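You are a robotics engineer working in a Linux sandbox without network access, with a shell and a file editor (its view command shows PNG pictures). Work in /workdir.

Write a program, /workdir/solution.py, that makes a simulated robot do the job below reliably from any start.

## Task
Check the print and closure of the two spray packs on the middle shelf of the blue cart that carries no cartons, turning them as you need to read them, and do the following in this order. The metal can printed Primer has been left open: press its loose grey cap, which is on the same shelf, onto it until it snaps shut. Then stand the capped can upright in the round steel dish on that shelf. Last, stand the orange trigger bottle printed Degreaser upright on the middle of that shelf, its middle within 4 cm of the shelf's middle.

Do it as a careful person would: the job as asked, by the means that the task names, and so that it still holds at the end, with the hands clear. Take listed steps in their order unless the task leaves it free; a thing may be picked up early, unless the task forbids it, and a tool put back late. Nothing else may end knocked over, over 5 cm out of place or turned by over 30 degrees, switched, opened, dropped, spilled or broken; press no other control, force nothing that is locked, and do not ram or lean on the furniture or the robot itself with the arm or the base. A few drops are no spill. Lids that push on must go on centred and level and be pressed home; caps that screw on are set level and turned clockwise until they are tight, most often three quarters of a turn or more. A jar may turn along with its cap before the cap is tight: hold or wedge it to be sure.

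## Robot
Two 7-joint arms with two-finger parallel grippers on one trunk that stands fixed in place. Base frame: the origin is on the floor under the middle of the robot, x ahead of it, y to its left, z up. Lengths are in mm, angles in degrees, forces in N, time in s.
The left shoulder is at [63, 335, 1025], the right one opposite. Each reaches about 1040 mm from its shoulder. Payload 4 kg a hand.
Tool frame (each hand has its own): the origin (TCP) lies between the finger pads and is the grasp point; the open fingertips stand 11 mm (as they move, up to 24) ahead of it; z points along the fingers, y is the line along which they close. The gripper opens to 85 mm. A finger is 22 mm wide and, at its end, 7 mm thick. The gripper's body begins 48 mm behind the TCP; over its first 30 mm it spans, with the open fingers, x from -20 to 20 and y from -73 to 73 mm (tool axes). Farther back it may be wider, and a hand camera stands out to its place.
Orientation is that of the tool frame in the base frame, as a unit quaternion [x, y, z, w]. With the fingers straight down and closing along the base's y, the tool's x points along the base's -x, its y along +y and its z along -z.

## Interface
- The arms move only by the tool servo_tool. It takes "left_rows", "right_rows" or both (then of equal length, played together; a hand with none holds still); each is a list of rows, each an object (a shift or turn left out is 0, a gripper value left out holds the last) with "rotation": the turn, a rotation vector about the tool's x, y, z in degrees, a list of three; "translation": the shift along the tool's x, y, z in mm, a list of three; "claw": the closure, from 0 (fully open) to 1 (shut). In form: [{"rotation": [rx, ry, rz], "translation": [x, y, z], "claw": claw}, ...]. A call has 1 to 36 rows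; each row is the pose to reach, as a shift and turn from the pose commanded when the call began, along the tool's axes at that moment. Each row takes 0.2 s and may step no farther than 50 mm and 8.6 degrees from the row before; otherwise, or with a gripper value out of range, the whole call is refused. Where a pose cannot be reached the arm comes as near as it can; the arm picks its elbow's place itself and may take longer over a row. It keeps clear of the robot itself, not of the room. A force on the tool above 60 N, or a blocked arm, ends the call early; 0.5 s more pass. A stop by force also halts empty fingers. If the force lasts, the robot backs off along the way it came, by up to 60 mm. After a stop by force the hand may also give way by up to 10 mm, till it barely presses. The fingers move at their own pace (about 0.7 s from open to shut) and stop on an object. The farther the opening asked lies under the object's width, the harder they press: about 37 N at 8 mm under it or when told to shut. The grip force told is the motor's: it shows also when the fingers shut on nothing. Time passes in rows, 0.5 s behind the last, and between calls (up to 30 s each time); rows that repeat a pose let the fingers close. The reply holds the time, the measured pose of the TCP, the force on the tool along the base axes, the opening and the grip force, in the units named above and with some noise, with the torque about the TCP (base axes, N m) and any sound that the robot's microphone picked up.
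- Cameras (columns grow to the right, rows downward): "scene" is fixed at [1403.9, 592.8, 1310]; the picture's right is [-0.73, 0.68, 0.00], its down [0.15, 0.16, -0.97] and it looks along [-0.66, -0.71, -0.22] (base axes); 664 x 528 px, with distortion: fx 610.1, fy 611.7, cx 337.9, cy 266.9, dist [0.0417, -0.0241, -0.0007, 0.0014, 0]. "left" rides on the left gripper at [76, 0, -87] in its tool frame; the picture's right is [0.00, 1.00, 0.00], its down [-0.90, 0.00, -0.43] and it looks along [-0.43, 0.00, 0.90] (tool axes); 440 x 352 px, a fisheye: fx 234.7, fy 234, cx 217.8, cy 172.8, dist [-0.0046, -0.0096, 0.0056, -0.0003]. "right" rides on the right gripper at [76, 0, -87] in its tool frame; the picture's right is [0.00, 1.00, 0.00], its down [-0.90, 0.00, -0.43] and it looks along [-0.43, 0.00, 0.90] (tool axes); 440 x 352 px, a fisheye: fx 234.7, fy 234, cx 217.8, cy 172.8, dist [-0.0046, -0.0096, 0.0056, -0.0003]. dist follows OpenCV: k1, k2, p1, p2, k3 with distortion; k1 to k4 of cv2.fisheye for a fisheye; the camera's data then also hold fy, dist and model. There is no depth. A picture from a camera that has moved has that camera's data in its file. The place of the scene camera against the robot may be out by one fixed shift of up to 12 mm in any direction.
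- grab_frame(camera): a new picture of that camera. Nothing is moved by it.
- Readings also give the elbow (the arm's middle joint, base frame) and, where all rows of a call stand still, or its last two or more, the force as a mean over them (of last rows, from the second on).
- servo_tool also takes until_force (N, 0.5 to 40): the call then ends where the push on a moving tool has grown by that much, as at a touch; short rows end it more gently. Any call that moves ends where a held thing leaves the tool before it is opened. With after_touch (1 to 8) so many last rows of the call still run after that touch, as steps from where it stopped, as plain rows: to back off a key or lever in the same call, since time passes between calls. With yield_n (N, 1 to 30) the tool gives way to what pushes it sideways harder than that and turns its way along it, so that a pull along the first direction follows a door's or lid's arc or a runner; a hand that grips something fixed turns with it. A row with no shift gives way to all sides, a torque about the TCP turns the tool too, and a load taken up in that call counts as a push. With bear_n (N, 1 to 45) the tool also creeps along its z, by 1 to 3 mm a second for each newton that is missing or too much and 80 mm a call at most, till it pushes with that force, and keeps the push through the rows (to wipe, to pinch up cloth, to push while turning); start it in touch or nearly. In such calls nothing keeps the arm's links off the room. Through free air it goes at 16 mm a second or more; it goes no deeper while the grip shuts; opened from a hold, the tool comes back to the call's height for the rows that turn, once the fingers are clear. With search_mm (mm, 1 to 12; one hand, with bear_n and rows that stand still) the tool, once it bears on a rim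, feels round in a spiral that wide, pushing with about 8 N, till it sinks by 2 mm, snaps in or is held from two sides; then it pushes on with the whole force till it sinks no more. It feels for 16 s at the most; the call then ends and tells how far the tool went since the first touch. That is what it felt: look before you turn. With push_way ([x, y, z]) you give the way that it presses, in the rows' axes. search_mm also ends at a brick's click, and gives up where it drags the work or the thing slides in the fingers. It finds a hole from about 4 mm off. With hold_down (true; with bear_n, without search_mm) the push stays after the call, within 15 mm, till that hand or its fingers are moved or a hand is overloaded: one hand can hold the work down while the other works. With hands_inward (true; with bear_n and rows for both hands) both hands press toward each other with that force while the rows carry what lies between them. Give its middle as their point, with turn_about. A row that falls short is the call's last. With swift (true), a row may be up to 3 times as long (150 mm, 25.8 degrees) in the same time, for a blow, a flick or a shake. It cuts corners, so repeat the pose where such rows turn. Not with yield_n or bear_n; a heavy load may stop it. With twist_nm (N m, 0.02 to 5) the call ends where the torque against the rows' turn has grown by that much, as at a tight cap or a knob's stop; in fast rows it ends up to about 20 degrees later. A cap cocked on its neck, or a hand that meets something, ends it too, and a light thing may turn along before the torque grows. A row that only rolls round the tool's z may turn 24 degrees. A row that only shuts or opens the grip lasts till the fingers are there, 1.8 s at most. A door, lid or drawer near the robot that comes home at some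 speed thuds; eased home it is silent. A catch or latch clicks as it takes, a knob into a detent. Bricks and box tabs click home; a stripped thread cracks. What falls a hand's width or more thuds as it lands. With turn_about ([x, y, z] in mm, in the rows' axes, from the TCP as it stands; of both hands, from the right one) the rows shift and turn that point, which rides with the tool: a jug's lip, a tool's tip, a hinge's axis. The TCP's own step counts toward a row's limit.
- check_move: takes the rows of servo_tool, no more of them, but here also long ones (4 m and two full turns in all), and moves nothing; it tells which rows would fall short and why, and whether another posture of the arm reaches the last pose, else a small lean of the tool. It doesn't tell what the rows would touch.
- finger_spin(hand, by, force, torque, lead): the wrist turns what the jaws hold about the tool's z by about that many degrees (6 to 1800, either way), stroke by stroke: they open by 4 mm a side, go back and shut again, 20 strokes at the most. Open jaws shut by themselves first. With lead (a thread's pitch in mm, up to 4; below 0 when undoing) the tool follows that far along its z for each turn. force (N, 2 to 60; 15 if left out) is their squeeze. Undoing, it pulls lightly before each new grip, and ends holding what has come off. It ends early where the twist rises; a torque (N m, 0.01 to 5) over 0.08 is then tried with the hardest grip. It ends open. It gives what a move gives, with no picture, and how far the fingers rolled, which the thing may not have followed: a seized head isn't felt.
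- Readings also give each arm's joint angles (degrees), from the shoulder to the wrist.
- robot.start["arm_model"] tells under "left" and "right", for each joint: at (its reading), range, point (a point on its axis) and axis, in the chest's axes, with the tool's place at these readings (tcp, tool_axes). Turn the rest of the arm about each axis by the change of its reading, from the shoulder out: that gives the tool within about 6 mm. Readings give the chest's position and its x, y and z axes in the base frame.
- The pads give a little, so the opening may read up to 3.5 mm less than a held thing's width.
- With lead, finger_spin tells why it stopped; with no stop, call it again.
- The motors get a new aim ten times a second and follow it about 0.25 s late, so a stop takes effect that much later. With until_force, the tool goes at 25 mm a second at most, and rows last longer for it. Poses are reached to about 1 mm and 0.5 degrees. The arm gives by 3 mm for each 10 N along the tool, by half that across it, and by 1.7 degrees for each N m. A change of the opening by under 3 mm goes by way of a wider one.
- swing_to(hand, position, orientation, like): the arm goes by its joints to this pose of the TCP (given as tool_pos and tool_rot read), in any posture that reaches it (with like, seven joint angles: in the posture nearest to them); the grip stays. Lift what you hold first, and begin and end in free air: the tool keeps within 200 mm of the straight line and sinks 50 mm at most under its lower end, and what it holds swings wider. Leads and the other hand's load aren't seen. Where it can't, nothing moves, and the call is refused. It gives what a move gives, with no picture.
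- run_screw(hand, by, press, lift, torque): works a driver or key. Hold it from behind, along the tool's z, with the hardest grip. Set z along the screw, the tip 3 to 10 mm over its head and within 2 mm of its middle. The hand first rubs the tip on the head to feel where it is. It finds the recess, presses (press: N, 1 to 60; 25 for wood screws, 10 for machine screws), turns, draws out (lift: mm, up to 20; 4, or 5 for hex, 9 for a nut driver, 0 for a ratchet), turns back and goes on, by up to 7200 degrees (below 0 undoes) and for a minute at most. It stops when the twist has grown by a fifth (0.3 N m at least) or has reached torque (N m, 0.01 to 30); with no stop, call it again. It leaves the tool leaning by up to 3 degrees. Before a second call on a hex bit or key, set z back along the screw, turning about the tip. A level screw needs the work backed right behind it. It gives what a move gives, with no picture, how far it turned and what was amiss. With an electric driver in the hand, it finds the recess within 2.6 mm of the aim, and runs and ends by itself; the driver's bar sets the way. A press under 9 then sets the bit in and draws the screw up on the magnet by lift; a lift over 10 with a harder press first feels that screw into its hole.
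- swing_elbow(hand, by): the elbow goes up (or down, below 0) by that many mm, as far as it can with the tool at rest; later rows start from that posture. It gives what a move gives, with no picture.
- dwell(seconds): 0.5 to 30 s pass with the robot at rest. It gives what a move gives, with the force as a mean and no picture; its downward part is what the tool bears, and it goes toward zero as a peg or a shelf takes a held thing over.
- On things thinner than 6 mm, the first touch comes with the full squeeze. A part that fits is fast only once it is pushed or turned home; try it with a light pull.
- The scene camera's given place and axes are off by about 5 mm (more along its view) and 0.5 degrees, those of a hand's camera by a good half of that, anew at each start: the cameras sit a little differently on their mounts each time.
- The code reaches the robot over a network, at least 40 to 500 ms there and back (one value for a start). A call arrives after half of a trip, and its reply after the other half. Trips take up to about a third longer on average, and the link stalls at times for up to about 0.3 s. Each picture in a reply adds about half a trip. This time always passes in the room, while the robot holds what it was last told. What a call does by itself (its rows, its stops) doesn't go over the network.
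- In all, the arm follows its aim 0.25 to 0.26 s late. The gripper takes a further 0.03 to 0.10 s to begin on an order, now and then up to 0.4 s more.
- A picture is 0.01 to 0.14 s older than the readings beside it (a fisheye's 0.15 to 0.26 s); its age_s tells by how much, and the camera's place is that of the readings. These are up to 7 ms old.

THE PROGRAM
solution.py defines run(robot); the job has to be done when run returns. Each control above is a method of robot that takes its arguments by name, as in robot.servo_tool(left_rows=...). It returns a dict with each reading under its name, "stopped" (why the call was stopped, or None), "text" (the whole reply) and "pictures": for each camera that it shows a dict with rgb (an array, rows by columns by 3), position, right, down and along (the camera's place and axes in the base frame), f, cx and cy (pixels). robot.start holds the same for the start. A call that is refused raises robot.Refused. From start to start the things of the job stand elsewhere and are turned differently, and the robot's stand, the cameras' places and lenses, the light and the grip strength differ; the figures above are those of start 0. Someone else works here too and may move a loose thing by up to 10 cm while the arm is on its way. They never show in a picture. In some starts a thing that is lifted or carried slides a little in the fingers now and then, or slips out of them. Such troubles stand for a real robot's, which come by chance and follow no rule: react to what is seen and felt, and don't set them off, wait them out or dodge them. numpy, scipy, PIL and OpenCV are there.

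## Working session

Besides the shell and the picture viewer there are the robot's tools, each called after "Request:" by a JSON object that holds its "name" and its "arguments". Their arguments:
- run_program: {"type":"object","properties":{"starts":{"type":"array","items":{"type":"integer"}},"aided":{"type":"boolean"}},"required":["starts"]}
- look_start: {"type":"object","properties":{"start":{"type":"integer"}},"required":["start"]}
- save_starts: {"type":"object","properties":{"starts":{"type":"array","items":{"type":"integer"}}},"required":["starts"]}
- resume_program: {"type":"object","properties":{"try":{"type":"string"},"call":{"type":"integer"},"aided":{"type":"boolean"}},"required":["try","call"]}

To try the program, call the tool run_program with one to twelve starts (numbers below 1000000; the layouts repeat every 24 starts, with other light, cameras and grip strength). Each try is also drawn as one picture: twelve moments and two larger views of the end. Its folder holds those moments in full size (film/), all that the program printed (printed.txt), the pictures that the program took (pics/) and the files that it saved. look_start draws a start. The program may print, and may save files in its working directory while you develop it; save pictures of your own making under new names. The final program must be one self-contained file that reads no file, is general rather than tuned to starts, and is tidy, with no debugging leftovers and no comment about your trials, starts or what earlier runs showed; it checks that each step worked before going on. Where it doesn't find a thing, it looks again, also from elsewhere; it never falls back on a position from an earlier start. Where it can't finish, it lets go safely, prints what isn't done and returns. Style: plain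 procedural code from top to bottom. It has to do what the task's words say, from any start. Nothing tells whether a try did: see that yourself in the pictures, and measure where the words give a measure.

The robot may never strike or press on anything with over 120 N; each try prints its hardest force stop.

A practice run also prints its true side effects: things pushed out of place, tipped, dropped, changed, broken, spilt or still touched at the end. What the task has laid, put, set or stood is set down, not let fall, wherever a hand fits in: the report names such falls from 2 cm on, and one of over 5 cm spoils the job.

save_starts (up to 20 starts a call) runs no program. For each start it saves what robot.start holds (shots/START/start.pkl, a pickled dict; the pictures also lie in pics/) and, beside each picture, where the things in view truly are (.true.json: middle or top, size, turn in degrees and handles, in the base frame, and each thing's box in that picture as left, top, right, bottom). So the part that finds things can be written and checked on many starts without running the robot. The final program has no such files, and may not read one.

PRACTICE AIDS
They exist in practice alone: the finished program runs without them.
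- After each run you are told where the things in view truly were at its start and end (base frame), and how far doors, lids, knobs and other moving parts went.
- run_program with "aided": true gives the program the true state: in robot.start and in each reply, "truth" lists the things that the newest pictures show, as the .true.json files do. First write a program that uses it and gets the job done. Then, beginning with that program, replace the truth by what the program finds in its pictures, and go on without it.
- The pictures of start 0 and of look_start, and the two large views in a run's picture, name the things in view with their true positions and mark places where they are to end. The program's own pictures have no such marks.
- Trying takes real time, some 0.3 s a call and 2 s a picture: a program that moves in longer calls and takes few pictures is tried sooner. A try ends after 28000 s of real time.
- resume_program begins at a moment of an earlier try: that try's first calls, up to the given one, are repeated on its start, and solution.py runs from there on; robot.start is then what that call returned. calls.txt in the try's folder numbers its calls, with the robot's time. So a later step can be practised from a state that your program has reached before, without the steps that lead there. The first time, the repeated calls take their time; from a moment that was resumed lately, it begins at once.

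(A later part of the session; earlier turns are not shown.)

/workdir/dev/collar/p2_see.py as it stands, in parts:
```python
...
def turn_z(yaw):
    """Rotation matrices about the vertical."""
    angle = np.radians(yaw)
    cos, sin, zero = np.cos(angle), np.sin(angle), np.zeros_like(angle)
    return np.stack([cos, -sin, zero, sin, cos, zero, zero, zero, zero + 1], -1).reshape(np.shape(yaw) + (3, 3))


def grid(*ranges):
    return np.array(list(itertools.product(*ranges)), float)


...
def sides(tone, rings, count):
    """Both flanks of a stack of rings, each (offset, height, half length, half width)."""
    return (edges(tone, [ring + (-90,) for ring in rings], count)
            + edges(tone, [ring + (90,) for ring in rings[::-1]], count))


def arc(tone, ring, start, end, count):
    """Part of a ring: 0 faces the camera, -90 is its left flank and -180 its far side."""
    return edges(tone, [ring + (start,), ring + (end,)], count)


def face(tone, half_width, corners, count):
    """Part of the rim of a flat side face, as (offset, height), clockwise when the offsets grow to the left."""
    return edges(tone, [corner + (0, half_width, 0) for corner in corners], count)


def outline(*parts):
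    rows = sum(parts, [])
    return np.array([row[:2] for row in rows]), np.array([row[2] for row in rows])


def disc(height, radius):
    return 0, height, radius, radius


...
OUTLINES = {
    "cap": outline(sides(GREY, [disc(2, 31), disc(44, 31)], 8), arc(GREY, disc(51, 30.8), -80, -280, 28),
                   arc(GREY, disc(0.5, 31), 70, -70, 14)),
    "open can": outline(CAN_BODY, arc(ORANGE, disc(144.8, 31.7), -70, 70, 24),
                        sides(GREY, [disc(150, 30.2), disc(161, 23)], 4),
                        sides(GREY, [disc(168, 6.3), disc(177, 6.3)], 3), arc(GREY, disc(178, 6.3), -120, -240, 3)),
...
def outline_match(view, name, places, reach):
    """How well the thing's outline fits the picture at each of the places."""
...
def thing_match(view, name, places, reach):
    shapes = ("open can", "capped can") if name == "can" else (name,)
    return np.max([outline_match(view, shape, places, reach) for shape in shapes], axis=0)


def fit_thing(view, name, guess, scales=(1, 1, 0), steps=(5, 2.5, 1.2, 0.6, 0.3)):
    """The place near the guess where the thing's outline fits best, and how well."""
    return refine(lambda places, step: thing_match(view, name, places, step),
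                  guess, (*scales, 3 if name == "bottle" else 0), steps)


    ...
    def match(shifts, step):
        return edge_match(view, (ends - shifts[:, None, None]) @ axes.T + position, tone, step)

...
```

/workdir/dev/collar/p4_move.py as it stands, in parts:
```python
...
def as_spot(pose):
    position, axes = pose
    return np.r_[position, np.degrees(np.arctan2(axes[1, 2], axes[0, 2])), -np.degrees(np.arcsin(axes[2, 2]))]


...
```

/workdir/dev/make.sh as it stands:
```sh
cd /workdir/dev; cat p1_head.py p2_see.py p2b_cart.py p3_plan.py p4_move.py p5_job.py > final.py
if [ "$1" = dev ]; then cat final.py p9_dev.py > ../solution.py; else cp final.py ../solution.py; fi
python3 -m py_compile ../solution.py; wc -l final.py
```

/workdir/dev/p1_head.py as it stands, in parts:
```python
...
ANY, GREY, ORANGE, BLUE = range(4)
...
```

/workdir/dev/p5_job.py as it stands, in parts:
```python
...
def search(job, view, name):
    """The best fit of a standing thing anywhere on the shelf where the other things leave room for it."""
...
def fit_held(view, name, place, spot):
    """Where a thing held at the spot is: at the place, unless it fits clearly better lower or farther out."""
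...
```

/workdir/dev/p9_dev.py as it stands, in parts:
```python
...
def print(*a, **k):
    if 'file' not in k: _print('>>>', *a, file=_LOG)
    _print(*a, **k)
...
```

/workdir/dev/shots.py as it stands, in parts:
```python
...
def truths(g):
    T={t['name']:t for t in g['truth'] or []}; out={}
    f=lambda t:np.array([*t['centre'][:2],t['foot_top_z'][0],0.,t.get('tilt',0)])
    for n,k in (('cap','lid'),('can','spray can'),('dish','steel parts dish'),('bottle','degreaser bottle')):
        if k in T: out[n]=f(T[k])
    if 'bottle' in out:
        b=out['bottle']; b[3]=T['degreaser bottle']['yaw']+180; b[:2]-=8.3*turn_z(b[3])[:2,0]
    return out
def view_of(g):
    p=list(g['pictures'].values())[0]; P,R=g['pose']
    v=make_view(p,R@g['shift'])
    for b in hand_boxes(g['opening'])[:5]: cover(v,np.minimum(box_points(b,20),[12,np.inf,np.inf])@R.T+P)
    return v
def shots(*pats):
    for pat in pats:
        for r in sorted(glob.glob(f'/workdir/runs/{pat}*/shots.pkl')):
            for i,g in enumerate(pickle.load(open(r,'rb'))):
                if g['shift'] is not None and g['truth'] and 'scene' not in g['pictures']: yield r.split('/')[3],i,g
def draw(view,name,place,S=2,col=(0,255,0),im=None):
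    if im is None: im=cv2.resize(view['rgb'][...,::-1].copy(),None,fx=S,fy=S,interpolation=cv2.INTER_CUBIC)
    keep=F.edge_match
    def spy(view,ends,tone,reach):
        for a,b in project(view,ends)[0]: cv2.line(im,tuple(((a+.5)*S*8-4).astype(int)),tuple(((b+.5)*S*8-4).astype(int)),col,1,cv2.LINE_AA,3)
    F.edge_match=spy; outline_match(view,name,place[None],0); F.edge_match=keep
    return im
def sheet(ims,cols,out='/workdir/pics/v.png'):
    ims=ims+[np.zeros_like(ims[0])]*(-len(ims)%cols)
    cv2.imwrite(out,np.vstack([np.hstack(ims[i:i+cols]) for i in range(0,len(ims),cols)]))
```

View /workdir/pics/v.png

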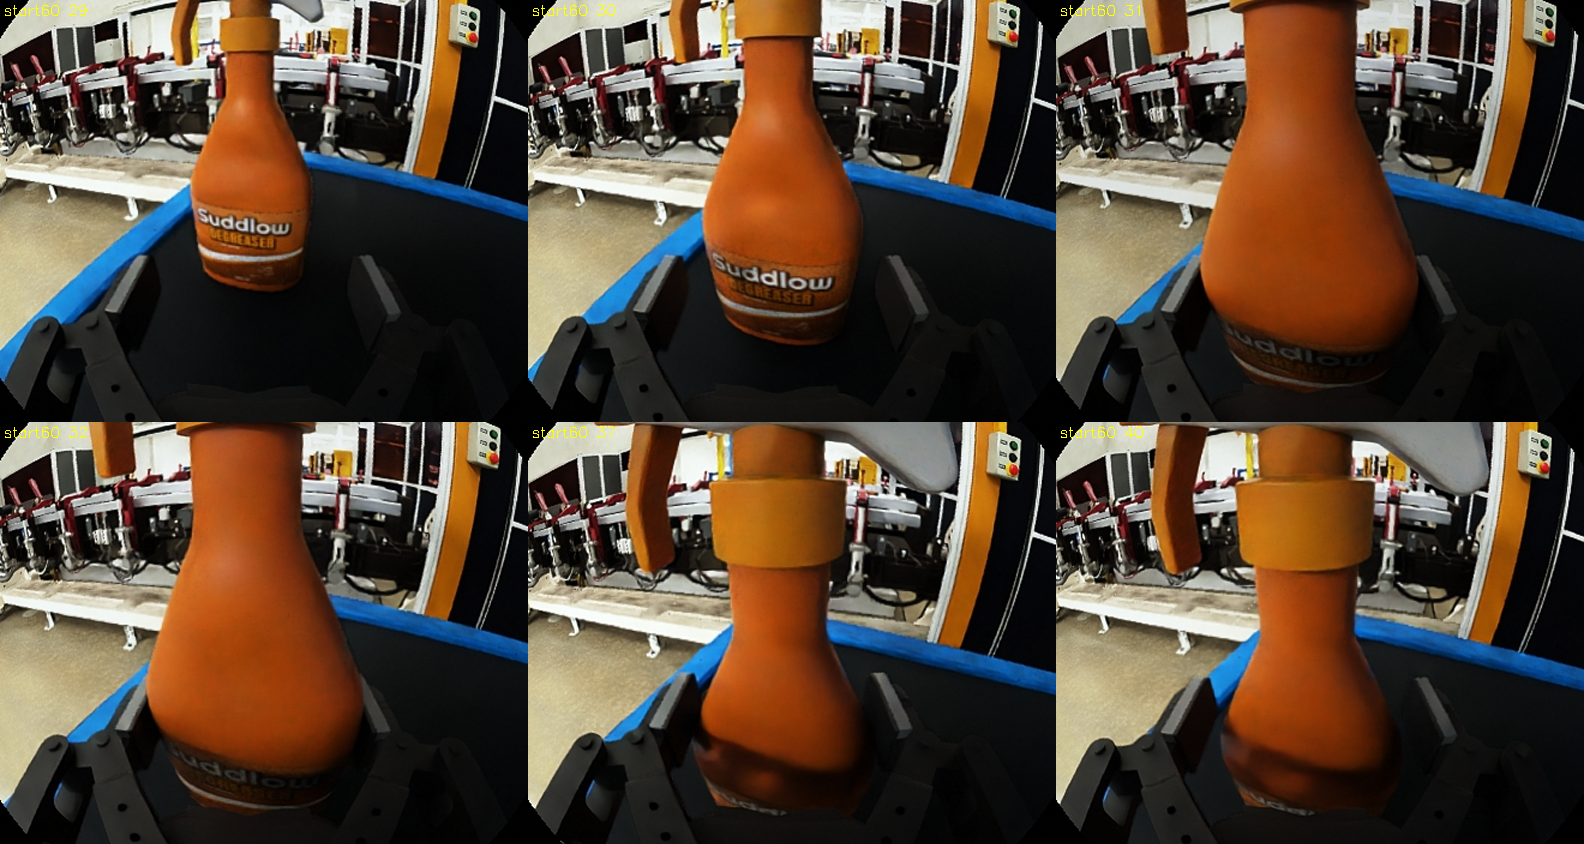

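```bash
cd /workdir/dev
sh make.sh dev; cat > t18.py <<'EOF'
from shots import *
import collections,re
D=collections.defaultdict(list); rng=np.random.default_rng(0)
tags={}
for f in glob.glob('/workdir/runs/022*/log.txt'):
    for l in open(f):
        m=re.match(r'\s+== (\w+) .* pic (\d+)',l)
        if m: tags[f.split('/')[3],int(m[2])]=m[1]
for r,i,g in shots('022'):
    if (r,i) not in tags: continue
    T=truths(g); t=T['bottle'][:4]; s=as_spot(g['pose']); v=view_of(g); tag=tags[r,i]
    guess=t+np.r_[rng.normal(0,2,2),0,rng.normal(0,5)]
    if tag in('standoff','near','around','open','left'): p,sc=fit_thing(v,'bottle',guess)
    else: p,sc=fit_held(v,'bottle',np.r_[guess[:2],s[2]-66,guess[3]],s); tag='held'+('' if s[2]-t[2]<72 else ' slid')
    e=p-t; D[tag].append(np.r_[sc*100,(e[:3]@turn_z(s[3])),e[3]])
for k,v in sorted(D.items()):
    v=np.array(v); print(k,len(v),'score',np.percentile(v[:,0],[0,10,50]),'mean',v[:,1:].mean(0),'sd',v[:,1:].std(0),'lo',v[:,1:].min(0),'hi',v[:,1:].max(0))
EOF
python3 t18.py
cat > t19.py <<'EOF'
from shots import *
import collections
D=collections.defaultdict(list)
def fit2(view,name,place,spot):
    slides = grid(np.arange(-15, 16, 3), [0], np.arange(6, -22, -2))
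    places = place + np.c_[slides @ turn_z(-spot[3]), np.zeros(len(slides))]
    guesses = place, places[thing_match(view, name, places, 1.8).argmax()]
    same, slid = (fit_thing(view, name, guess, (1,1, 1), (1.2, 0.6, 0.3)) for guess in guesses)
    return slid if slid[1] > same[1] + 0.08 else same
for r,i,g in shots('016','017','022'):
    T=truths(g); n=g['held']
    if g['by']!='check_hold' or n!='cap' or n not in T: continue
    t=T[n][:4].copy(); t[2]+=32*np.sin(np.radians(T[n][4])); s=as_spot(g['pose']); v=view_of(g); held=g['things'][n]
    ge=(held-t)[:3]@turn_z(s[3])
    kind=('above' if s[4]>15 else 'level')+(' oncan' if t[2]>1000 else ' low' if t[2]<920 else ' mid')
    p,sc=fit2(v,n,held,s); e=(p-t)[:3]@turn_z(s[3]); D[kind].append(np.r_[sc*100,e])
    if np.abs(ge).max()>4 or np.abs(e).max()>3.5: print(r,i,kind,'%.2f'%sc,'err',e,'guess err',ge,'tilt',T[n][4])
for k,v in sorted(D.items()):
    v=np.array(v); print(k,len(v),'score',np.percentile(v[:,0],[0,10,50]),'mean',v[:,1:].mean(0),'sd',v[:,1:].std(0),'lo',v[:,1:].min(0),'hi',v[:,1:].max(0))
EOF
python3 t19.py; python3 st.py 016 017 | grep "fit can"
```

```text
1016 final.py
around 9 score [27.2 28.4 32.9] mean [5.4 0.8 0.  2. ] sd [ 7.6  1.1  0.  11.1] lo [ -4.5  -0.9   0.  -11.9] hi [18.1  3.5  0.  16.7]
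held 49 score [30.9 33.3 36.1] mean [-0.6  0.2  0.1 -4. ] sd [ 3.   0.7  0.9 10.2] lo [ -4.9  -0.9  -2.1 -20.3] hi [ 9.3  2.1  1.5 12.7]
held slid 14 score [31.3 32.1 38.6] mean [ 2.   0.8 -1.6 -2.7] sd [5.8 1.1 1.8 6.9] lo [ -3.5  -1.1  -6.2 -13.8] hi [13.2  2.2 -0.1  8.8]
left 9 score [46.4 47.  51.3] mean [ 0.1  0.6  0.  -2. ] sd [2.2 0.9 0.  7.3] lo [ -2.7  -0.5   0.  -15.2] hi [4.7 2.2 0.  8.7]
near 9 score [38.8 39.9 44. ] mean [ 1.4  0.6  0.  -0.2] sd [4.2 0.5 0.  6.8] lo [-2.2 -0.1  0.  -9.2] hi [9.3 1.6 0.  7.9]
open 9 score [31.4 32.1 36.4] mean [ 0.4  0.4  0.  -3. ] sd [3.7 1.  0.  8.9] lo [ -4.4  -0.6   0.  -15.5] hi [6.1 2.3 0.  9.6]
standoff 9 score [42.  42.6 48.2] mean [ 3.2  0.6  0.  -1.2] sd [3.8 0.8 0.  8.3] lo [ -1.9  -1.5   0.  -15.1] hi [11.4  1.5  0.   8.3]
016_start25 9 above low 0.57 err [ 4.1 -2.1 -3.8] guess err [ 0.1 -0.4  0.1] tilt 0.0
016_start25 14 level mid 0.56 err [ 6.5 -1.4 -2.7] guess err [-1.1  0.3  0.6] tilt 0.0
016_start26 16 level oncan 0.30 err [ 6.8  0.4 -3.1] guess err [ 2.9  0.1 -1. ] tilt 1.0
016_start27 7 above low 0.54 err [ 4.2 -0.8 -3.3] guess err [ 0.4 -0.2  0. ] tilt 0.0
016_start27 16 level oncan 0.35 err [ 3.6 -0.8 -1.8] guess err [ 0.1 -0.1  0.3] tilt 1.0
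016_start29 7 above low 0.47 err [ 3.  -0.6 -4.9] guess err [-1.8 -0.1  0.5] tilt 0.0
016_start29 8 above low 0.57 err [ 3.1 -0.  -4. ] guess err [-1.2  0.2 -0.4] tilt 0.0
016_start29 9 above low 0.57 err [ 3.3 -0.6 -4.4] guess err [-0.8  0.2 -0.2] tilt 0.0
016_start29 13 level low 0.54 err [ 7.4 -0.8 -4.4] guess err [-2.4  0.   0.7] tilt 0.0
016_start30 7 above low 0.54 err [ 3.1  1.  -4.8] guess err [-1.3 -0.1  0. ] tilt 0.0
016_start30 13 level low 0.52 err [ 6.9  0.9 -4. ] guess err [-2.7 -0.4  0.5] tilt 0.0
016_start30 16 level oncan 0.42 err [-6.2  1.   2.1] guess err [-2.1 -0.4  0.9] tilt 0.0
016_start31 13 level low 0.55 err [ 7.3 -0.2 -4.3] guess err [ 0.3 -0.2 -0.4] tilt 0.0
016_start31 16 level oncan 0.29 err [ 4.8 -0.2 -2.3] guess err [ 0.2 -0.1  0.1] tilt 0.0
016_start33 16 level oncan 0.45 err [-4.4  0.6  3. ] guess err [-0.3  0.1  0.6] tilt 0.0
016_start36 9 above low 0.59 err [ 2.8 -0.7 -3.8] guess err [-0.6 -0.4 -0.8] tilt 0.0
016_start36 13 level low 0.45 err [-3.8 -1.4  1.1] guess err [-2.6  0.3  0.8] tilt 0.0
016_start36 14 level mid 0.54 err [ 3.6 -0.3 -2.4] guess err [ 0.9 -0.5  0.9] tilt 1.0
016_start38 8 above low 0.59 err [ 2.   0.9 -4.6] guess err [-2.1 -0.1 -1.3] tilt 0.0
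016_start38 9 above low 0.59 err [ 1.9  1.3 -5. ] guess err [-2.8  0.2 -0.8] tilt 0.0
016_start38 13 level low 0.56 err [ 5.9  0.5 -4.6] guess err [-3.1 -0.   0.5] tilt 0.0
016_start38 16 level oncan 0.38 err [ 3.4  0.5 -3.8] guess err [-2.9  0.1 -0.8] tilt 0.0
016_start39 7 above low 0.39 err [ 3.3  1.4 -6.5] guess err [-2.5 -0.1 -0.2] tilt 0.0
016_start39 8 above low 0.52 err [ 1.1  1.  -3.8] guess err [-3.   0.1 -0.8] tilt 0.0
016_start39 9 above low 0.57 err [ 2.2  0.9 -4.5] guess err [-2.2 -0.1  0.6] tilt 0.0
016_start39 13 level low 0.53 err [ 4.6  0.8 -3.6] guess err [-3.5  0.1  0.6] tilt 0.0
016_start39 14 level mid 0.53 err [ 9.6  1.1 -6.3] guess err [1.9 0.2 1.8] tilt 2.0
016_start39 16 level oncan 0.44 err [ 4.4  1.4 -3.6] guess err [ 2.2  0.1 -2.7] tilt 2.0
016_start41 7 above low 0.37 err [ 4.7  0.3 -7.2] guess err [-2.3 -0.1  0.9] tilt 0.0
016_start41 8 above low 0.53 err [ 2.9  0.4 -5.2] guess err [-3.1 -0.  -1.3] tilt 0.0
016_start41 9 above low 0.55 err [ 2.8  0.9 -4.6] guess err [-2.6  0.3  1.1] tilt 0.0
016_start41 13 level low 0.52 err [ 4.5  0.2 -3.4] guess err [-2.5  0.2  0.8] tilt 0.0
016_start42 13 level low 0.56 err [ 7.9  1.3 -3. ] guess err [-0.2  0.5  0.6] tilt 0.0
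016_start42 14 level mid 0.55 err [ 4.5  0.4 -2.2] guess err [-0.   0.1  0.2] tilt 0.0
017_start25 7 above low 0.54 err [ 4.4 -1.9 -4. ] guess err [0.1 0.1 0.5] tilt 0.0
017_start25 14 level mid 0.56 err [ 4.9 -1.8 -2.7] guess err [ 2.8 -0.3  3.3] tilt 2.0
017_start25 16 level oncan 0.38 err [ 3.7 -2.  -1.4] guess err [ 6.7 -0.3  0.4] tilt 5.0
017_start29 7 above low 0.46 err [ 2.1 -1.2 -3.9] guess err [-2.   0.1  0. ] tilt 0.0
017_start29 9 above low 0.57 err [ 2.  -0.9 -4. ] guess err [-2.7 -0.2  0.5] tilt 0.0
017_start29 13 level low 0.55 err [ 4.4 -0.5 -3.3] guess err [-2.7  0.5  0.3] tilt 0.0
017_start30 7 above low 0.54 err [ 1.8  1.1 -3.6] guess err [-1.4  0.3  0. ] tilt 0.0
017_start30 13 level low 0.54 err [ 7.9  1.4 -4.4] guess err [-2.   0.4  0.1] tilt 0.0
017_start30 14 level mid 0.59 err [ 5.5  1.1 -4.3] guess err [-2.1 -0.5 -0.4] tilt 0.0
017_start31 13 level low 0.55 err [ 7.1  0.4 -3.1] guess err [0.4 0.5 0.5] tilt 0.0
017_start31 14 level mid 0.59 err [ 6.  -0.1 -2.7] guess err [ 0.6 -0.1  0. ] tilt 0.0
017_start37 7 above low 0.56 err [ 4.8 -1.3 -4.4] guess err [ 0.8 -0.7 -0.2] tilt 0.0
017_start37 8 above low 0.57 err [ 4.6 -0.2 -3.5] guess err [ 0.9  0.4 -0.2] tilt 0.0
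017_start37 9 above low 0.58 err [ 4.4 -0.5 -3.9] guess err [0.3 0.1 0.3] tilt 0.0
017_start37 13 level low 0.57 err [ 4.4 -1.2 -1.2] guess err [ 0.7 -0.6  0. ] tilt 0.0
017_start37 14 level mid 0.57 err [ 4.5 -0.8 -1.6] guess err [ 0.5 -0.2  0.2] tilt 0.0
017_start37 16 level oncan 0.40 err [ 6.8  0.1 -3.4] guess err [2.8 0.4 1.4] tilt 1.0
017_start38 8 above low 0.57 err [ 1.9  0.9 -4.7] guess err [-2.8 -0.4 -0.5] tilt 0.0
017_start38 9 above low 0.59 err [ 1.7  1.4 -4.3] guess err [-3.3  0.3  0.2] tilt 0.0
017_start38 13 level low 0.55 err [ 6.3  0.7 -4.7] guess err [-3.3 -0.   0.1] tilt 0.0
017_start40 7 above low 0.55 err [ 4.1  1.9 -4.4] guess err [ 0.2 -0.  -0.5] tilt 0.0
017_start40 13 level low 0.53 err [ 4.3  1.6 -2.8] guess err [-0.9 -0.5  0.2] tilt 0.0
017_start40 14 level mid 0.54 err [ 7.3  1.3 -4.3] guess err [-0.9 -0.4 -0.4] tilt 0.0
017_start42 14 level low 0.53 err [ 7.9  1.1 -3.3] guess err [-0.1  0.1  0.3] tilt 0.0
017_start42 15 level mid 0.53 err [ 5.5  1.7 -2.1] guess err [ 0.2 -0.4  0.6] tilt 0.0
017_start43 14 level mid 0.55 err [ 4.8 -0.3 -2.6] guess err [ 0.  -0.5  0.1] tilt 0.0
017_start44 7 above low 0.52 err [ 4.3  2.2 -4.7] guess err [-1.1  0.3 -0.2] tilt 0.0
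017_start44 9 above low 0.57 err [ 3.6  2.2 -4.5] guess err [-1.3  0.5 -0.6] tilt 0.0
017_start44 13 level low 0.56 err [ 6.8  1.8 -3.5] guess err [-1.4  0.   0.4] tilt 0.0
017_start44 14 level mid 0.56 err [ 3.7  2.2 -2.4] guess err [-2.2 -0.3  0.6] tilt 0.0
017_start45 7 above low 0.42 err [ 3.2  1.9 -4.2] guess err [-0.7 -0.   0.6] tilt 0.0
017_start45 8 above low 0.54 err [ 3.4  1.6 -3.7] guess err [-1.2 -0.1 -0.4] tilt 0.0
017_start45 13 level low 0.48 err [ 7.4  1.3 -4.6] guess err [-0.2  0.   0.2] tilt 0.0
017_start45 14 level mid 0.55 err [ 5.6  2.2 -3.4] guess err [ 0.2 -0.2 -1. ] tilt 0.0
017_start45 16 level oncan 0.31 err [ 4.4  1.7 -3.5] guess err [-0.3 -0.6 -1.1] tilt 0.0
017_start46 7 above low 0.45 err [ 5.6  0.4 -4.5] guess err [1.4 0.3 0. ] tilt 0.0
017_start46 13 level low 0.50 err [10.3 -0.  -4.7] guess err [ 0.6 -0.1 -0.2] tilt 0.0
017_start46 14 level mid 0.49 err [10.4 -0.4 -4.6] guess err [ 4.6 -0.2  2. ] tilt 1.0
017_start46 16 level oncan 0.29 err [ 6.3  0.4 -3.2] guess err [ 4.5  0.1 -2. ] tilt 1.0
022_start48 13 level low 0.56 err [ 4.6 -1.3 -3.2] guess err [-2.5 -0.3  0.4] tilt 0.0
022_start48 16 level oncan 0.41 err [ 3.6 -1.4 -1.9] guess err [ 8.6 -0.   4.1] tilt 3.0
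022_start50 13 level low 0.55 err [ 7.8 -0.1 -3.7] guess err [-1.3 -0.7 -0.1] tilt 0.0
022_start50 14 level mid 0.56 err [ 6.3  0.2 -3.3] guess err [-1.6  0.1  1.2] tilt 0.0
022_start53 7 above low 0.56 err [ 4.4 -0.2 -2. ] guess err [ 1.  -0.2  0.4] tilt 0.0
022_start53 8 above low 0.57 err [ 4.2 -0.  -1. ] guess err [ 1.1 -0.2  1.7] tilt 0.0
022_start53 13 level low 0.52 err [ 7.5 -0.2 -2.6] guess err [ 2.7 -0.4 -0.2] tilt 0.0
022_start53 14 level mid 0.56 err [ 5.7  0.2 -1.7] guess err [2.4 0.2 0.4] tilt 0.0
022_start53 16 level oncan 0.33 err [ 3.9 -0.1 -1.6] guess err [ 1.9  0.5 -0.4] tilt 0.0
022_start55 7 above low 0.53 err [ 6.1  0.8 -4.2] guess err [0.7 0.2 0.6] tilt 0.0
022_start55 8 above low 0.57 err [ 5.   0.8 -3.4] guess err [0.8 0.4 0.5] tilt 0.0
022_start55 9 above low 0.59 err [ 3.7  0.  -2.7] guess err [ 0.1 -0.6  1.5] tilt 0.0
022_start55 14 level mid 0.51 err [11.2 -0.2 -4.5] guess err [ 3.6 -0.2  1.5] tilt 1.0
022_start55 16 level oncan 0.40 err [ 3.8 -0.7 -1.2] guess err [ 3.8 -0.4 -1.2] tilt 0.0
022_start60 7 above low 0.55 err [ 3.6 -0.1 -3.3] guess err [0.9 0.7 0. ] tilt 0.0
022_start60 13 level low 0.53 err [ 7.2  0.3 -2.9] guess err [-0.1  0.4  0.7] tilt 0.0
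022_start60 14 level mid 0.55 err [ 4.9  1.2 -1.6] guess err [0.2 0.1 0.5] tilt 0.0
022_start65 7 above low 0.58 err [ 2.8  0.9 -4.3] guess err [-2.   0.2 -0.1] tilt 0.0
022_start65 9 above low 0.61 err [ 2.5  1.  -3.6] guess err [-1.7  0.6  0.9] tilt 0.0
022_start65 13 level low 0.56 err [ 5.3  0.7 -3.2] guess err [-2.2 -0.3  0.4] tilt 0.0
022_start65 16 level oncan 0.42 err [-4.9 -0.1  1.3] guess err [-2.1 -0.2  0.1] tilt 0.0
above low 91 score [30.9 48.3 57.1] mean [ 2.5  0.2 -2.8] sd [1.3 1.1 1.5] lo [-0.6 -2.3 -7.2] hi [6.1 2.6 0.4]
level low 30 score [44.9 47.7 53.6] mean [ 4.7  0.  -2.6] sd [3.4 1.3 1.8] lo [-3.8 -3.2 -4.7] hi [10.3  2.5  1.6]
level mid 30 score [49.5 52.9 56.2] mean [ 4.6  0.4 -2.5] sd [2.6 1.  1.3] lo [ 1.3 -1.8 -6.3] hi [11.2  2.2 -0.2]
level oncan 30 score [29.3 31.2 38.5] mean [ 1.4  0.2 -1.1] sd [3.5 1.2 1.8] lo [-6.2 -2.  -3.8] hi [6.8 2.8 3. ]
fit can  survey/travel 186 score [19. 26. 50.] err lo [ -30.  -127.5    0.     0. ] hi [393.3  32.2  69.    0. ]
fit can presscap cap_the_can/travel 24 score [52. 54. 57.] err lo [-3.1 -1.5  0.   0. ] hi [6.3 3.  0.  0. ]
fit can standcan close_in/settle 10 score [46.  49.6 53. ] err lo [-2.6 -1.   0.   0. ] hi [0.3 2.  0.  0. ]
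fit can standcan close_in/travel 27 score [49. 51. 54.] err lo [-4.5 -1.   0.   0. ] hi [1.2 3.  0.  0. ]
fit can standcan pick_up/close_in 44 score [44.  45.3 51.5] err lo [-5.1 -1.7  0.   0. ] hi [0.6 2.8 0.  0. ]
```

```bash
cd /workdir/dev && cat > t20.py <<'EOF'
from shots import *
want=[('022_start60',29),('022_start60',31),('022_start53',31),('022_start55',30),('022_start50',43),('022_start55',35)]
ims=[]
for r,i,g in shots('022'):
    if (r,i) in want: ims.append(draw(view_of(g),'bottle',truths(g)['bottle'][:4],S=1.5))
sheet(ims,3)
EOF
python3 t20.py; cd ..; for f in runs/01[67]*/log.txt runs/022*/log.txt; do python3 - $f <<'EOF'
import sys,re
cap=can=None; out=[]
for l in open(sys.argv[1]):
    m=re.match(r'\s+TRUE (cap|can) \[([^\]]*)\]',l)
    if m:
        v=[float(x) for x in m[2].split()]
        if m[1]=='cap': cap=v
        else: can=v
    m=re.match(r'\s+hold \[([^\]]*)\] err \[([^\]]*)\]',l)
    if m: err=m[2]
    if 'press_home' in l and 'let_go' not in l:
        F=re.search(r'F \[([^\]]*)\]',l)[1]; p=re.search(r'\[([^\]]*)\]',l)[1].split()
        out.append('(%s | %s%s)'%(' '.join(p[:3]),' '.join(F.split()),' SNAP' if 'snap' in l else ''))
print(sys.argv[1][5:16],*out[:9])
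EOF
done | cut -c1-330
```

```text
016_start25 (-150.6 -1.9 1067.1 | -3. 1.3 20.3 SNAP) (-149.6 -1.8 1067. | 0.4 -0.7 0.)
016_start26 (-147.5 -0.7 1068.7 | -2.9 0.5 19.3 SNAP) (-146.3 -0.5 1069.1 | 0.4 0.7 1.1)
016_start27 (-150. 0.8 1068.4 | -4.4 -1.8 19. SNAP) (-149.1 0.9 1068.7 | 0.2 0.2 -0.1)
016_start29 (-154.2 -0.5 1070.2 | 0.1 -1.6 18.8) (-153.3 0.1 1070.3 | 1.9 -1.6 27.2 SNAP) (-154.3 -0. 1069.6 | 0.7 -0.7 0.5)
016_start30 (-151.8 0. 1067. | -2. 0.4 19.4 SNAP) (-151.6 1.2 1067.1 | 2. -1.8 1.2)
016_start31 (-150.3 -1.1 1068.1 | -5.8 -1.7 20.2 SNAP) (-149. -1.2 1068.4 | -0.3 0.7 2.3)
016_start33 (-147. -1.1 1068.8 | -4.5 0.1 20.4 SNAP) (-145.9 -0.4 1069. | 0.9 0.6 0.4)
016_start36 (-147.7 -1.6 1068.6 | -2.6 0.5 20.7 SNAP) (-147.1 -1.9 1068.7 | 0.2 1.5 -0.3)
016_start38 (-155.1 0.3 1067.5 | -2.8 0.6 17.9 SNAP) (-154.6 0.5 1067.7 | 1.8 0.9 2.2)
016_start39 (-152.9 -1. 1071.5 | 0.4 0.6 20.6) (-150.5 -1. 1070.6 | 3.7 -1.3 26.9 SNAP) (-152.8 -0.4 1070.5 | 1.1 -1.7 1.)
016_start41 (-155.1 -0.3 1068.4 | -1.9 1.6 20.6 SNAP) (-154.5 -0.6 1068.6 | 1.1 0.6 -0.9)
016_start42 (-146.3 0.8 1068.6 | -2.3 -1.2 21.2 SNAP) (-145.2 1.3 1068.7 | -0.3 -0.1 0.1)
017_start25 (-152.2 -1.4 1074. | 2.5 0.3 19.5) (-151.8 -1.2 1062.9 | 2.8 1.4 24.5) (-152.9 -2. 1063.6 | 1.8 0.2 0.9) (-155.5 -1.9 1066.7 | -1.2 3.1 19.4) (-153.5 -2. 1052.4 | 1.6 0.5 23.1) (-154.8 -2.4 1053.8 | 0.9 -0.8 2.5) (-155.4 -2.7 1065.6 | -1.4 1.7 19.1) (-154.1 -2.8 1051.3 | 1.8 1. 24.2) (-155.7 -3.4 1052.3 | 0.7 0.2 3.)
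017_start29 (-156.1 -1.5 1068.5 | -2.2 1.1 18.8 SNAP) (-155.4 -1.6 1068.6 | 1.9 -0.3 1.)
017_start30 (-152.8 -0.6 1071.7 | 0.6 -1. 20.2) (-151.4 -0.6 1070.7 | 5.3 -1.4 27.1 SNAP) (-154.1 0. 1070.2 | 1.3 -1.1 2.9)
017_start31 (-151.3 -1.2 1067.8 | -4.9 0. 19.4 SNAP) (-149.8 -1.1 1068.2 | -0.2 0.7 0.6)
017_start37 (-148.4 -1.3 1068.2 | -3.5 -0.3 19.9 SNAP) (-147.4 -1.1 1068.7 | -1.5 -0.5 -0.6)
017_start38 (-156.1 -0. 1067.3 | -1.8 1. 19. SNAP) (-155.2 -0.1 1067.5 | 0.6 0.2 2.1)
017_start40 (-153.1 -0.9 1067.8 | -0.2 -2.4 20.4 SNAP) (-153.3 1. 1067.9 | -1.3 0.3 0.8)
017_start42 (-147.6 0.7 1067.1 | -2.6 -0.7 19.9 SNAP) (-147.3 0.8 1067.1 | 0.7 0.7 0.3)
017_start43 (-150.2 -1.8 1068.3 | -5.8 2. 21.6 SNAP) (-148.4 -3.6 1068.6 | 0. 0.2 1.1)
017_start44 (-151.3 -0.4 1068.9 | -0.2 -1.6 20.4 SNAP) (-151. 1.4 1069.1 | 0.2 -0.6 0.)
017_start45 (-151.2 -0.6 1068.9 | -5.2 -2.1 19. SNAP) (-149.9 2.8 1069.5 | -0.3 -0.9 0.6)
017_start46 (-146.1 -1.7 1069.3 | -3.9 -0.9 20.7 SNAP) (-145.1 -1.5 1069.5 | -0.3 -0.6 0.1)
022_start50 (-150.8 -0.2 1068.7 | -5.3 -0.6 19.9 SNAP) (-149.5 0. 1069.1 | 2.1 0.4 1.4)
022_start53 (-147.6 -0.5 1069. | -5.8 0.8 19.8 SNAP) (-146.5 0.3 1069.3 | 1.3 -1.1 1.7)
022_start55 (-146.8 -1.2 1068.9 | -4.3 -0.6 19.4 SNAP) (-145.7 -0.5 1069.2 | 0.6 1.2 -0.3)
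022_start60 (-149. -0.4 1067.1 | -4.1 -0.7 19.4 SNAP) (-148.1 0.1 1067.5 | 0.9 -0.6 1.1)
022_start65 (-152.5 -1.7 1067.5 | -3.4 1.8 20.6 SNAP) (-151.4 -1.1 1067.5 | -0.5 0.2 0.5)Traceback (most recent call last):
  File "<stdin>", line 12, in <module>
TypeError: 'NoneType' object is not subscriptable
```

View /workdir/pics/v.png

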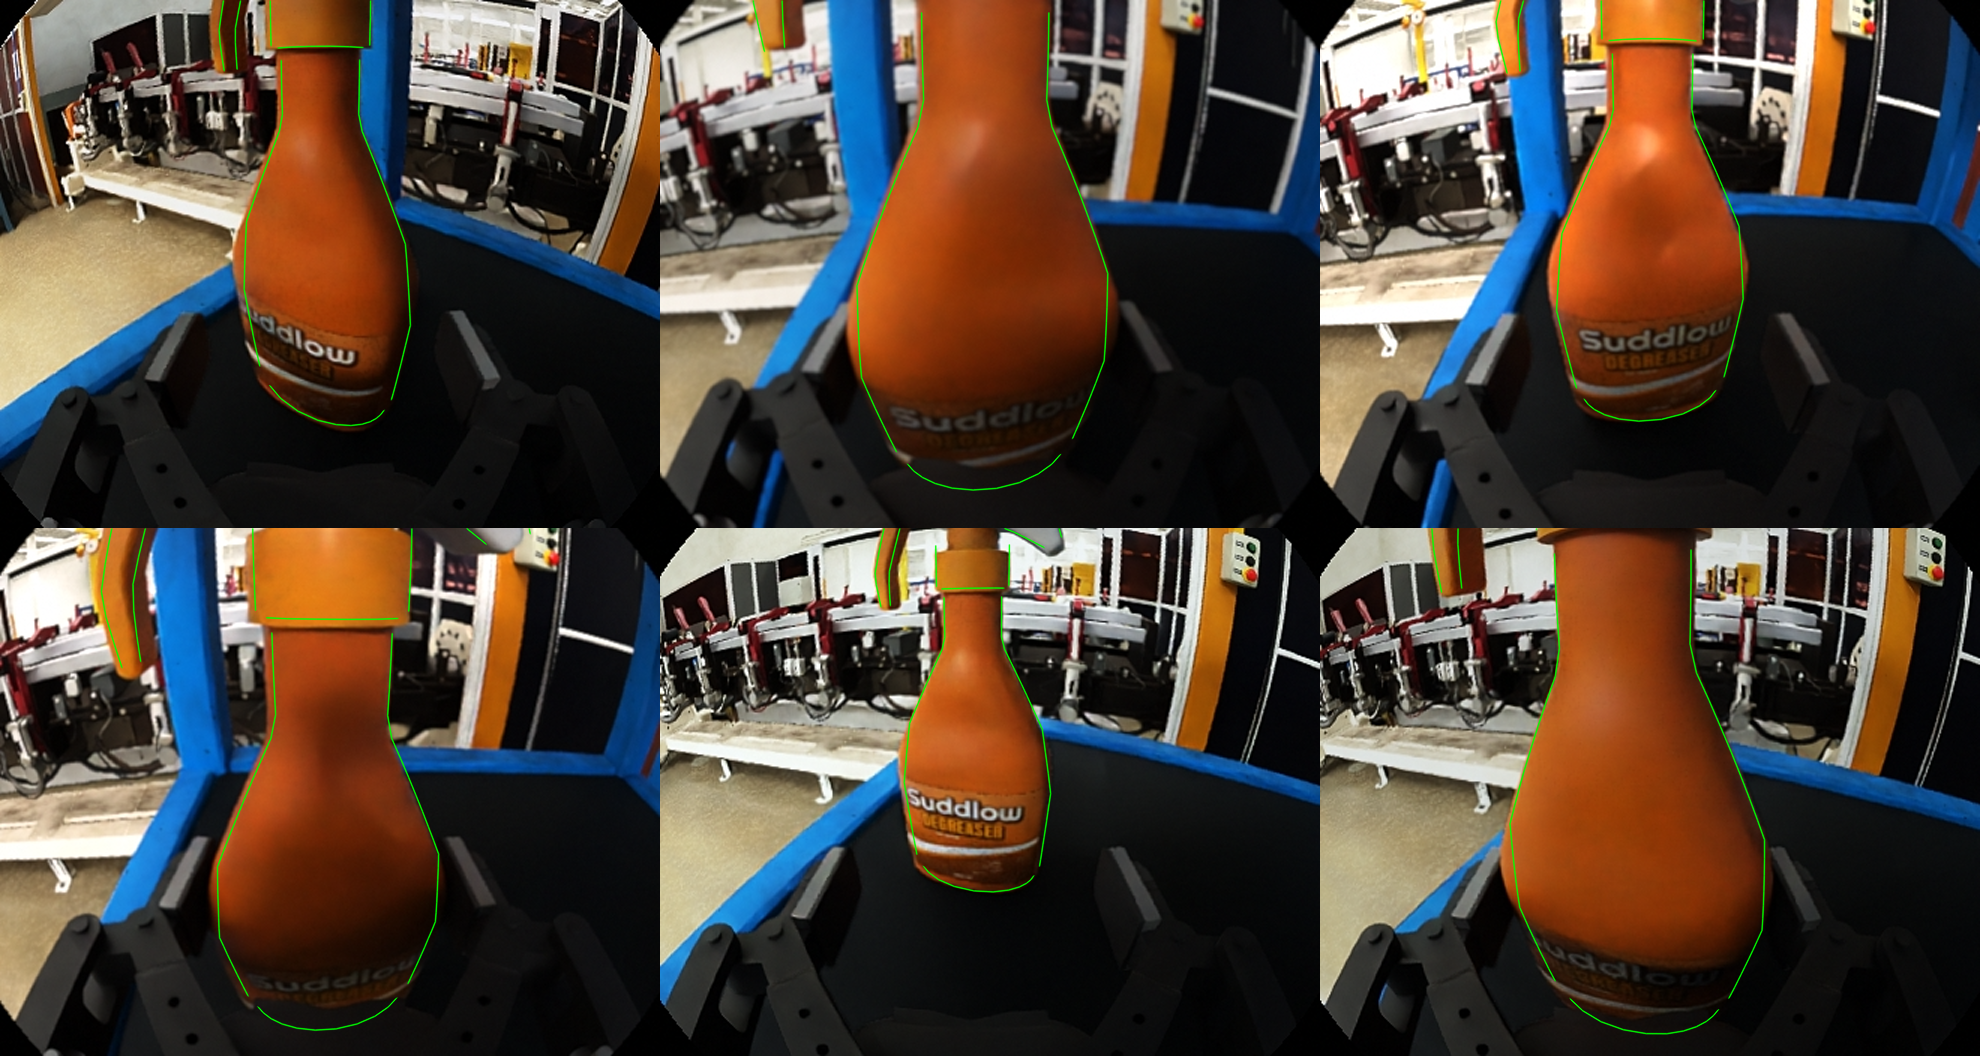

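```bash
cd /workdir/dev && cat > t21.py <<'EOF'
from shots import *
def mk(p):
    l0,w0,h1,l1,w1,h2,l2,w2,h3,l3,w3,h4,r4,h5,r5,r6,lb,wb,hc,rc,to1,to2,to3,th=p
    return outline(
        sides(ORANGE, [(0, 6, l0, w0), (0, h1, l1, w1), (0, h2, l2, w2), (0,h3,l3,w3), disc(h4, r4), disc(h5,r5), disc(160, r6)], 30),
        arc(ORANGE, (0, 2, lb, wb), 70, -70, 10),
        sides(ORANGE, [disc(165, rc), disc(184, rc)], 4), arc(ORANGE, disc(hc, rc), 60, -60, 5),
        sides(ORANGE, [(to1, th, 2.5, 3), (to2, 173, 3.5, 3), (to3, 197, 4, 3)], 7),
        arc(ORANGE, (51, 220.5, 7, 7), -120, -240, 3), arc(ORANGE, (51, 206.5, 7, 7), 60, -60, 3),
        face(ORANGE, 6.5, [(57, 208), (57, 220)], 2), face(GREY, 9.5, [(43.5, 207), (43.5, 221)], 2),
        arc(GREY, (12, 223, 34, 14), -120, -240, 6), face(GREY, 13, [(-22, 223), (-30.5, 214), (-38, 186)], 7),
        face(GREY, 7, [(-31, 182), (-14, 191), (14, 193.3), (40, 201.5)], 11))
data=[]
for r,i,g in shots('022'):
    T=truths(g)
    if 'bottle' in T and T['bottle'][4]<1 and (i>=29 or i in(3,4,5)): data.append((view_of(g),T['bottle'][:4]))
data=data[::2]; print(len(data))
p=np.array([40.3,25.5,68,42,26,85,40.5,25,100,33.5,22.5,134,14,143,12.6,12.5,38,24,163.5,15.8,43,44.5,38.2,157.])
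jit=grid([-1,0,1],[-.6,0,.6],[0],[0])
def cost(p,reach):
    OUTLINES['bottle']=mk(p)
    return np.mean([outline_match(v,'bottle',t+jit,reach).max() for v,t in data])
for reach,step in ((1,2),(.6,1),(.3,1),(.3,.5),(.3,.5)):
    best=cost(p,reach)
    for k in range(len(p)):
        for sgn in (1,-1):
            while True:
                q=p.copy(); q[k]+=sgn*step*(2 if k in(2,5,8) else 1); c=cost(q,reach)
                if c>best+1e-4: best,p=c,q
                else: break
    print(best,p.tolist(),flush=True)
EOF
time python3 t21.py
cat > t22.py <<'EOF'
from shots import *
want=[('022_start60',13),('022_start60',14),('022_start60',16),('022_start48',16),('022_start55',14),('022_start65',16)]
ims=[]
for r,i,g in shots('022'):
    if (r,i) in want:
        t=truths(g)['cap']; p=t[:4].copy(); p[2]+=32*np.sin(np.radians(t[4])); ims.append(draw(view_of(g),'cap',p,S=2.5)[380:,250:850])
sheet(ims,3)
EOF
python3 t22.py
```

```text
51
0.4695647 [40.3, 31.5, 60.0, 40.0, 26.0, 81.0, 40.5, 29.0, 100.0, 33.5, 24.5, 136.0, 14.0, 145.0, 12.6, 12.5, 40.0, 24.0, 163.5, 15.8, 43.0, 44.5, 40.2, 157.0]
0.44191784 [40.3, 32.5, 60.0, 41.0, 26.0, 79.0, 40.5, 29.0, 100.0, 33.5, 24.5, 136.0, 14.0, 145.0, 12.6, 13.5, 40.0, 24.0, 163.5, 15.8, 43.0, 45.5, 40.2, 158.0]
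0.40458736 [40.3, 32.5, 60.0, 41.0, 27.0, 79.0, 40.5, 29.0, 100.0, 33.5, 24.5, 136.0, 14.0, 146.0, 12.6, 13.5, 39.0, 25.0, 163.5, 15.8, 45.0, 46.5, 41.2, 159.0]
0.40788564 [40.3, 32.5, 60.0, 41.0, 27.0, 79.0, 40.5, 29.0, 99.0, 33.5, 26.0, 136.0, 14.0, 146.0, 12.6, 13.0, 39.0, 25.0, 163.0, 15.8, 45.0, 47.0, 41.2, 159.0]
0.40803102 [40.3, 32.5, 60.0, 41.0, 27.0, 79.0, 40.5, 29.0, 99.0, 33.5, 26.0, 136.0, 14.0, 146.0, 12.6, 13.0, 39.5, 25.0, 163.0, 15.8, 45.0, 47.0, 41.2, 159.0]
real	0m20.368s
user	0m19.914s
sys	0m0.530s
```

View /workdir/pics/v.png

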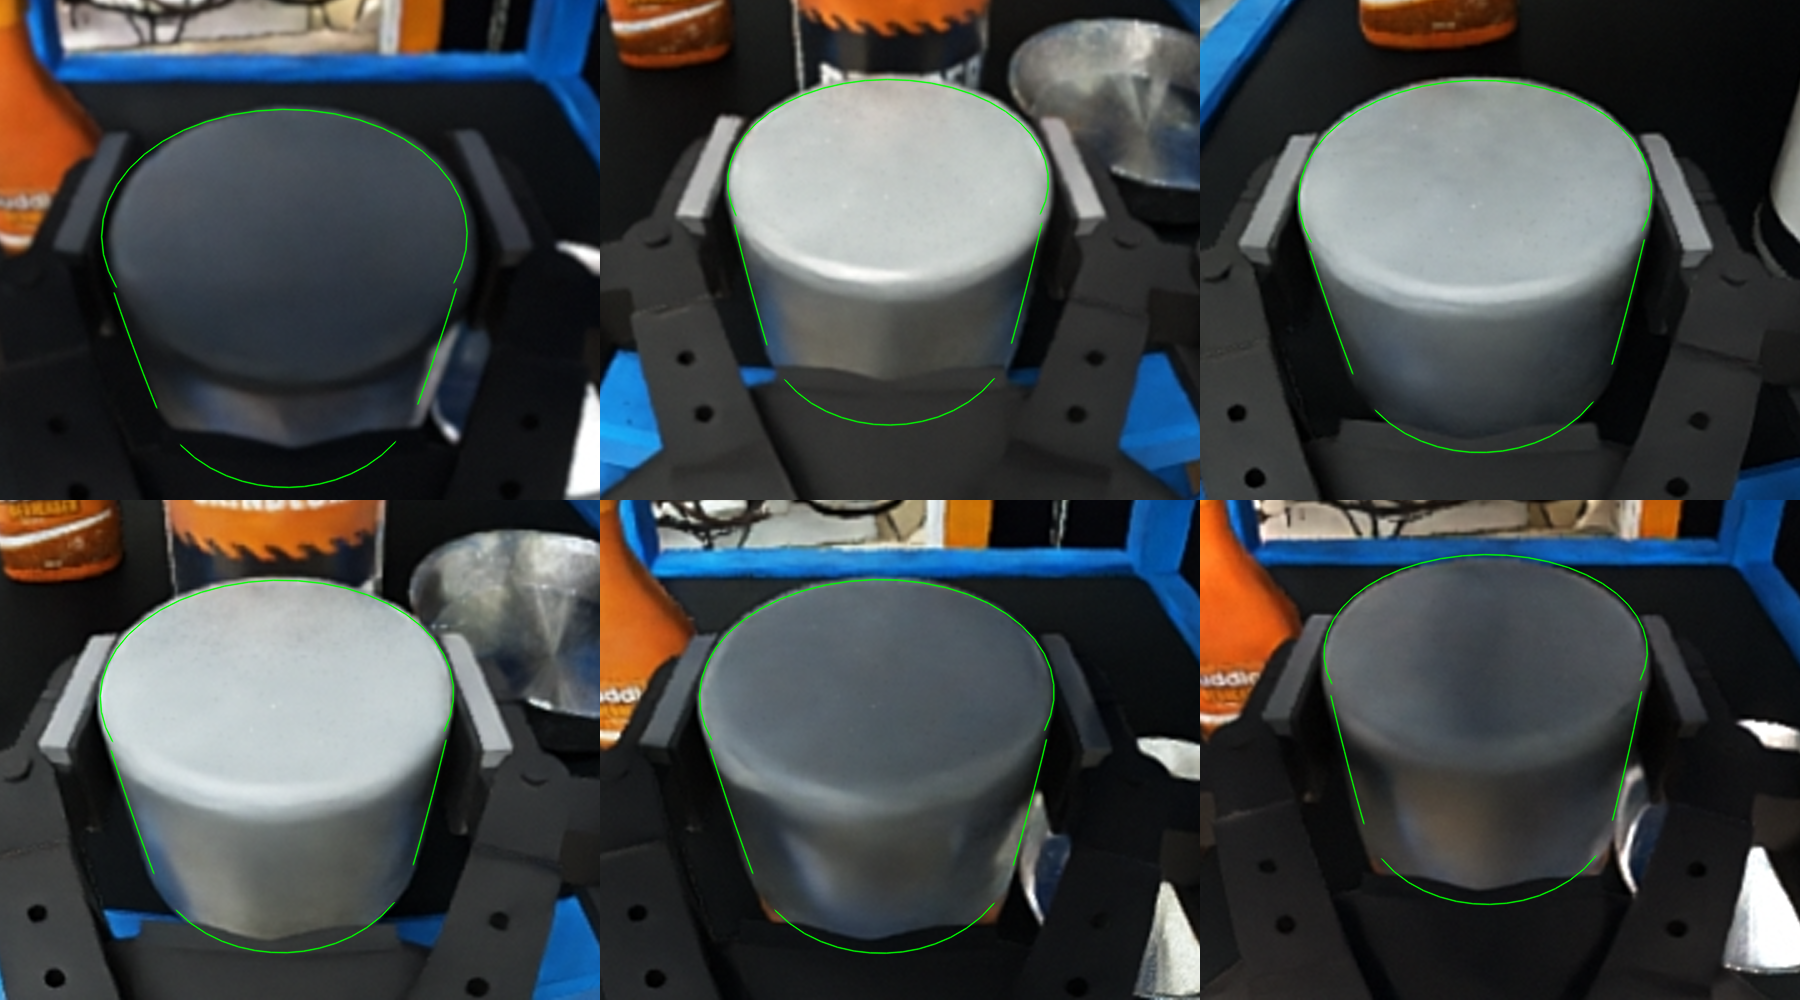

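```bash
cd /workdir/dev && cat > t23.py <<'EOF'
from shots import *
rows=[]; C={}
for r,i,g in shots('016','017','022'):
    T=truths(g)
    if g['by']=='look' and g['held']=='cap': C[r]=T['can']
    if g['by']=='check_hold' and g['held']=='cap' and 'cap' in T and T['cap'][2]>1000:
        s=as_spot(g['pose']); R=turn_z(s[3]); can=T.get('can',C.get(r))
        row=np.r_[((T['cap']-can)[:3]@R)[:2], ((g['things']['can']-C[r][:4])[:3]@R)[:2], ((T['cap'][:3]-s[:3])@R), T['cap'][4]]; rows.append(row); print(r,row)
rows=np.array(rows); print('cap-can | can err | cap in hand'); print(rows.mean(0),rows.std(0))
EOF
python3 t23.py
```

```text
016_start25 [  0.    0.    0.6  -1.1   1.8   0.  -36.    0. ]
016_start26 [  3.    0.5   6.1  -0.    0.3  -0.1 -37.3   1. ]
016_start27 [  1.7   2.3   2.7   1.1   3.1   0.1 -37.1   1. ]
016_start29 [ -4.1   0.3  -2.1   0.6  -0.1  -0.2 -39.5   2. ]
016_start30 [ -0.2   1.   -1.2   2.    2.6   0.4 -35.6   0. ]
016_start31 [  3.    0.5   2.7  -0.1   2.3   0.1 -36.5   0. ]
016_start33 [  1.    0.2   3.4   0.7  -1.1  -0.1 -37.1   0. ]
016_start36 [  1.    0.2   2.7  -1.   -0.1  -0.2 -37.7   1. ]
016_start38 [  0.    0.   -1.8   1.6   5.7  -0.1 -36.    0. ]
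016_start39 [ -4.1   0.3  -2.7   0.7  -1.9  -0.1 -39.9   2. ]
016_start41 [  0.2  -1.   -1.7   0.5   5.3  -0.5 -36.6   0. ]
016_start42 [ -0.1   1.    4.8   0.4  -1.4   0.1 -37.    0. ]
017_start25 [ -6.1  -0.1  -0.3  -1.6  -4.3   0.3 -44.6   5. ]
017_start29 [  1.    0.2  -1.3  -0.    7.    0.5 -36.8   0. ]
017_start30 [ -4.4   2.3  -1.8   1.9  -1.4   0.8 -39.9   2. ]
017_start31 [  4.1  -0.3   3.3   0.    3.2  -0.4 -36.3   0. ]
017_start37 [  1.2  -0.8   5.2  -1.3   0.3  -0.4 -37.1   1. ]
017_start38 [  0.    0.   -3.5   1.4   5.8  -0.5 -35.8   0. ]
017_start40 [ -0.3   2.   -1.    2.7   2.6   0.  -36.1   0. ]
017_start42 [  1.    0.1   3.3   1.6  -0.2  -0.2 -35.6   0. ]
017_start43 [  2.3  -1.6   3.5  -1.4   1.6  -0.8 -36.6   0. ]
017_start44 [ -1.2   0.8  -0.5   2.1   1.3   0.1 -37.8   1. ]
017_start45 [  1.6   2.3   1.9   3.3   2.4   0.6 -36.9   0. ]
017_start46 [  0.    0.    6.5  -0.4  -1.9  -0.1 -37.9   1. ]
022_start48 [ -9.   -0.4  -1.2  -0.4  -6.1   0.  -41.8   3. ]
022_start50 [  3.8   1.6   2.7   1.3   4.4   0.4 -36.7   0. ]
022_start53 [  3.    0.5   6.8   1.9   0.8  -0.5 -36.7   0. ]
022_start55 [  1.    0.2   6.5   0.4  -1.1   0.4 -37.6   0. ]
022_start60 [  0.    0.    2.5   0.9   1.1  -0.6 -35.7   0. ]
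022_start65 [ -0.2   1.   -0.7   0.8   3.6   0.2 -36.1   0. ]
cap-can | can err | cap in hand
[ -0.    0.4   1.5   0.6   1.2  -0.  -37.4   0.7] [2.9 0.9 3.  1.2 2.9 0.4 1.9 1.1]
```

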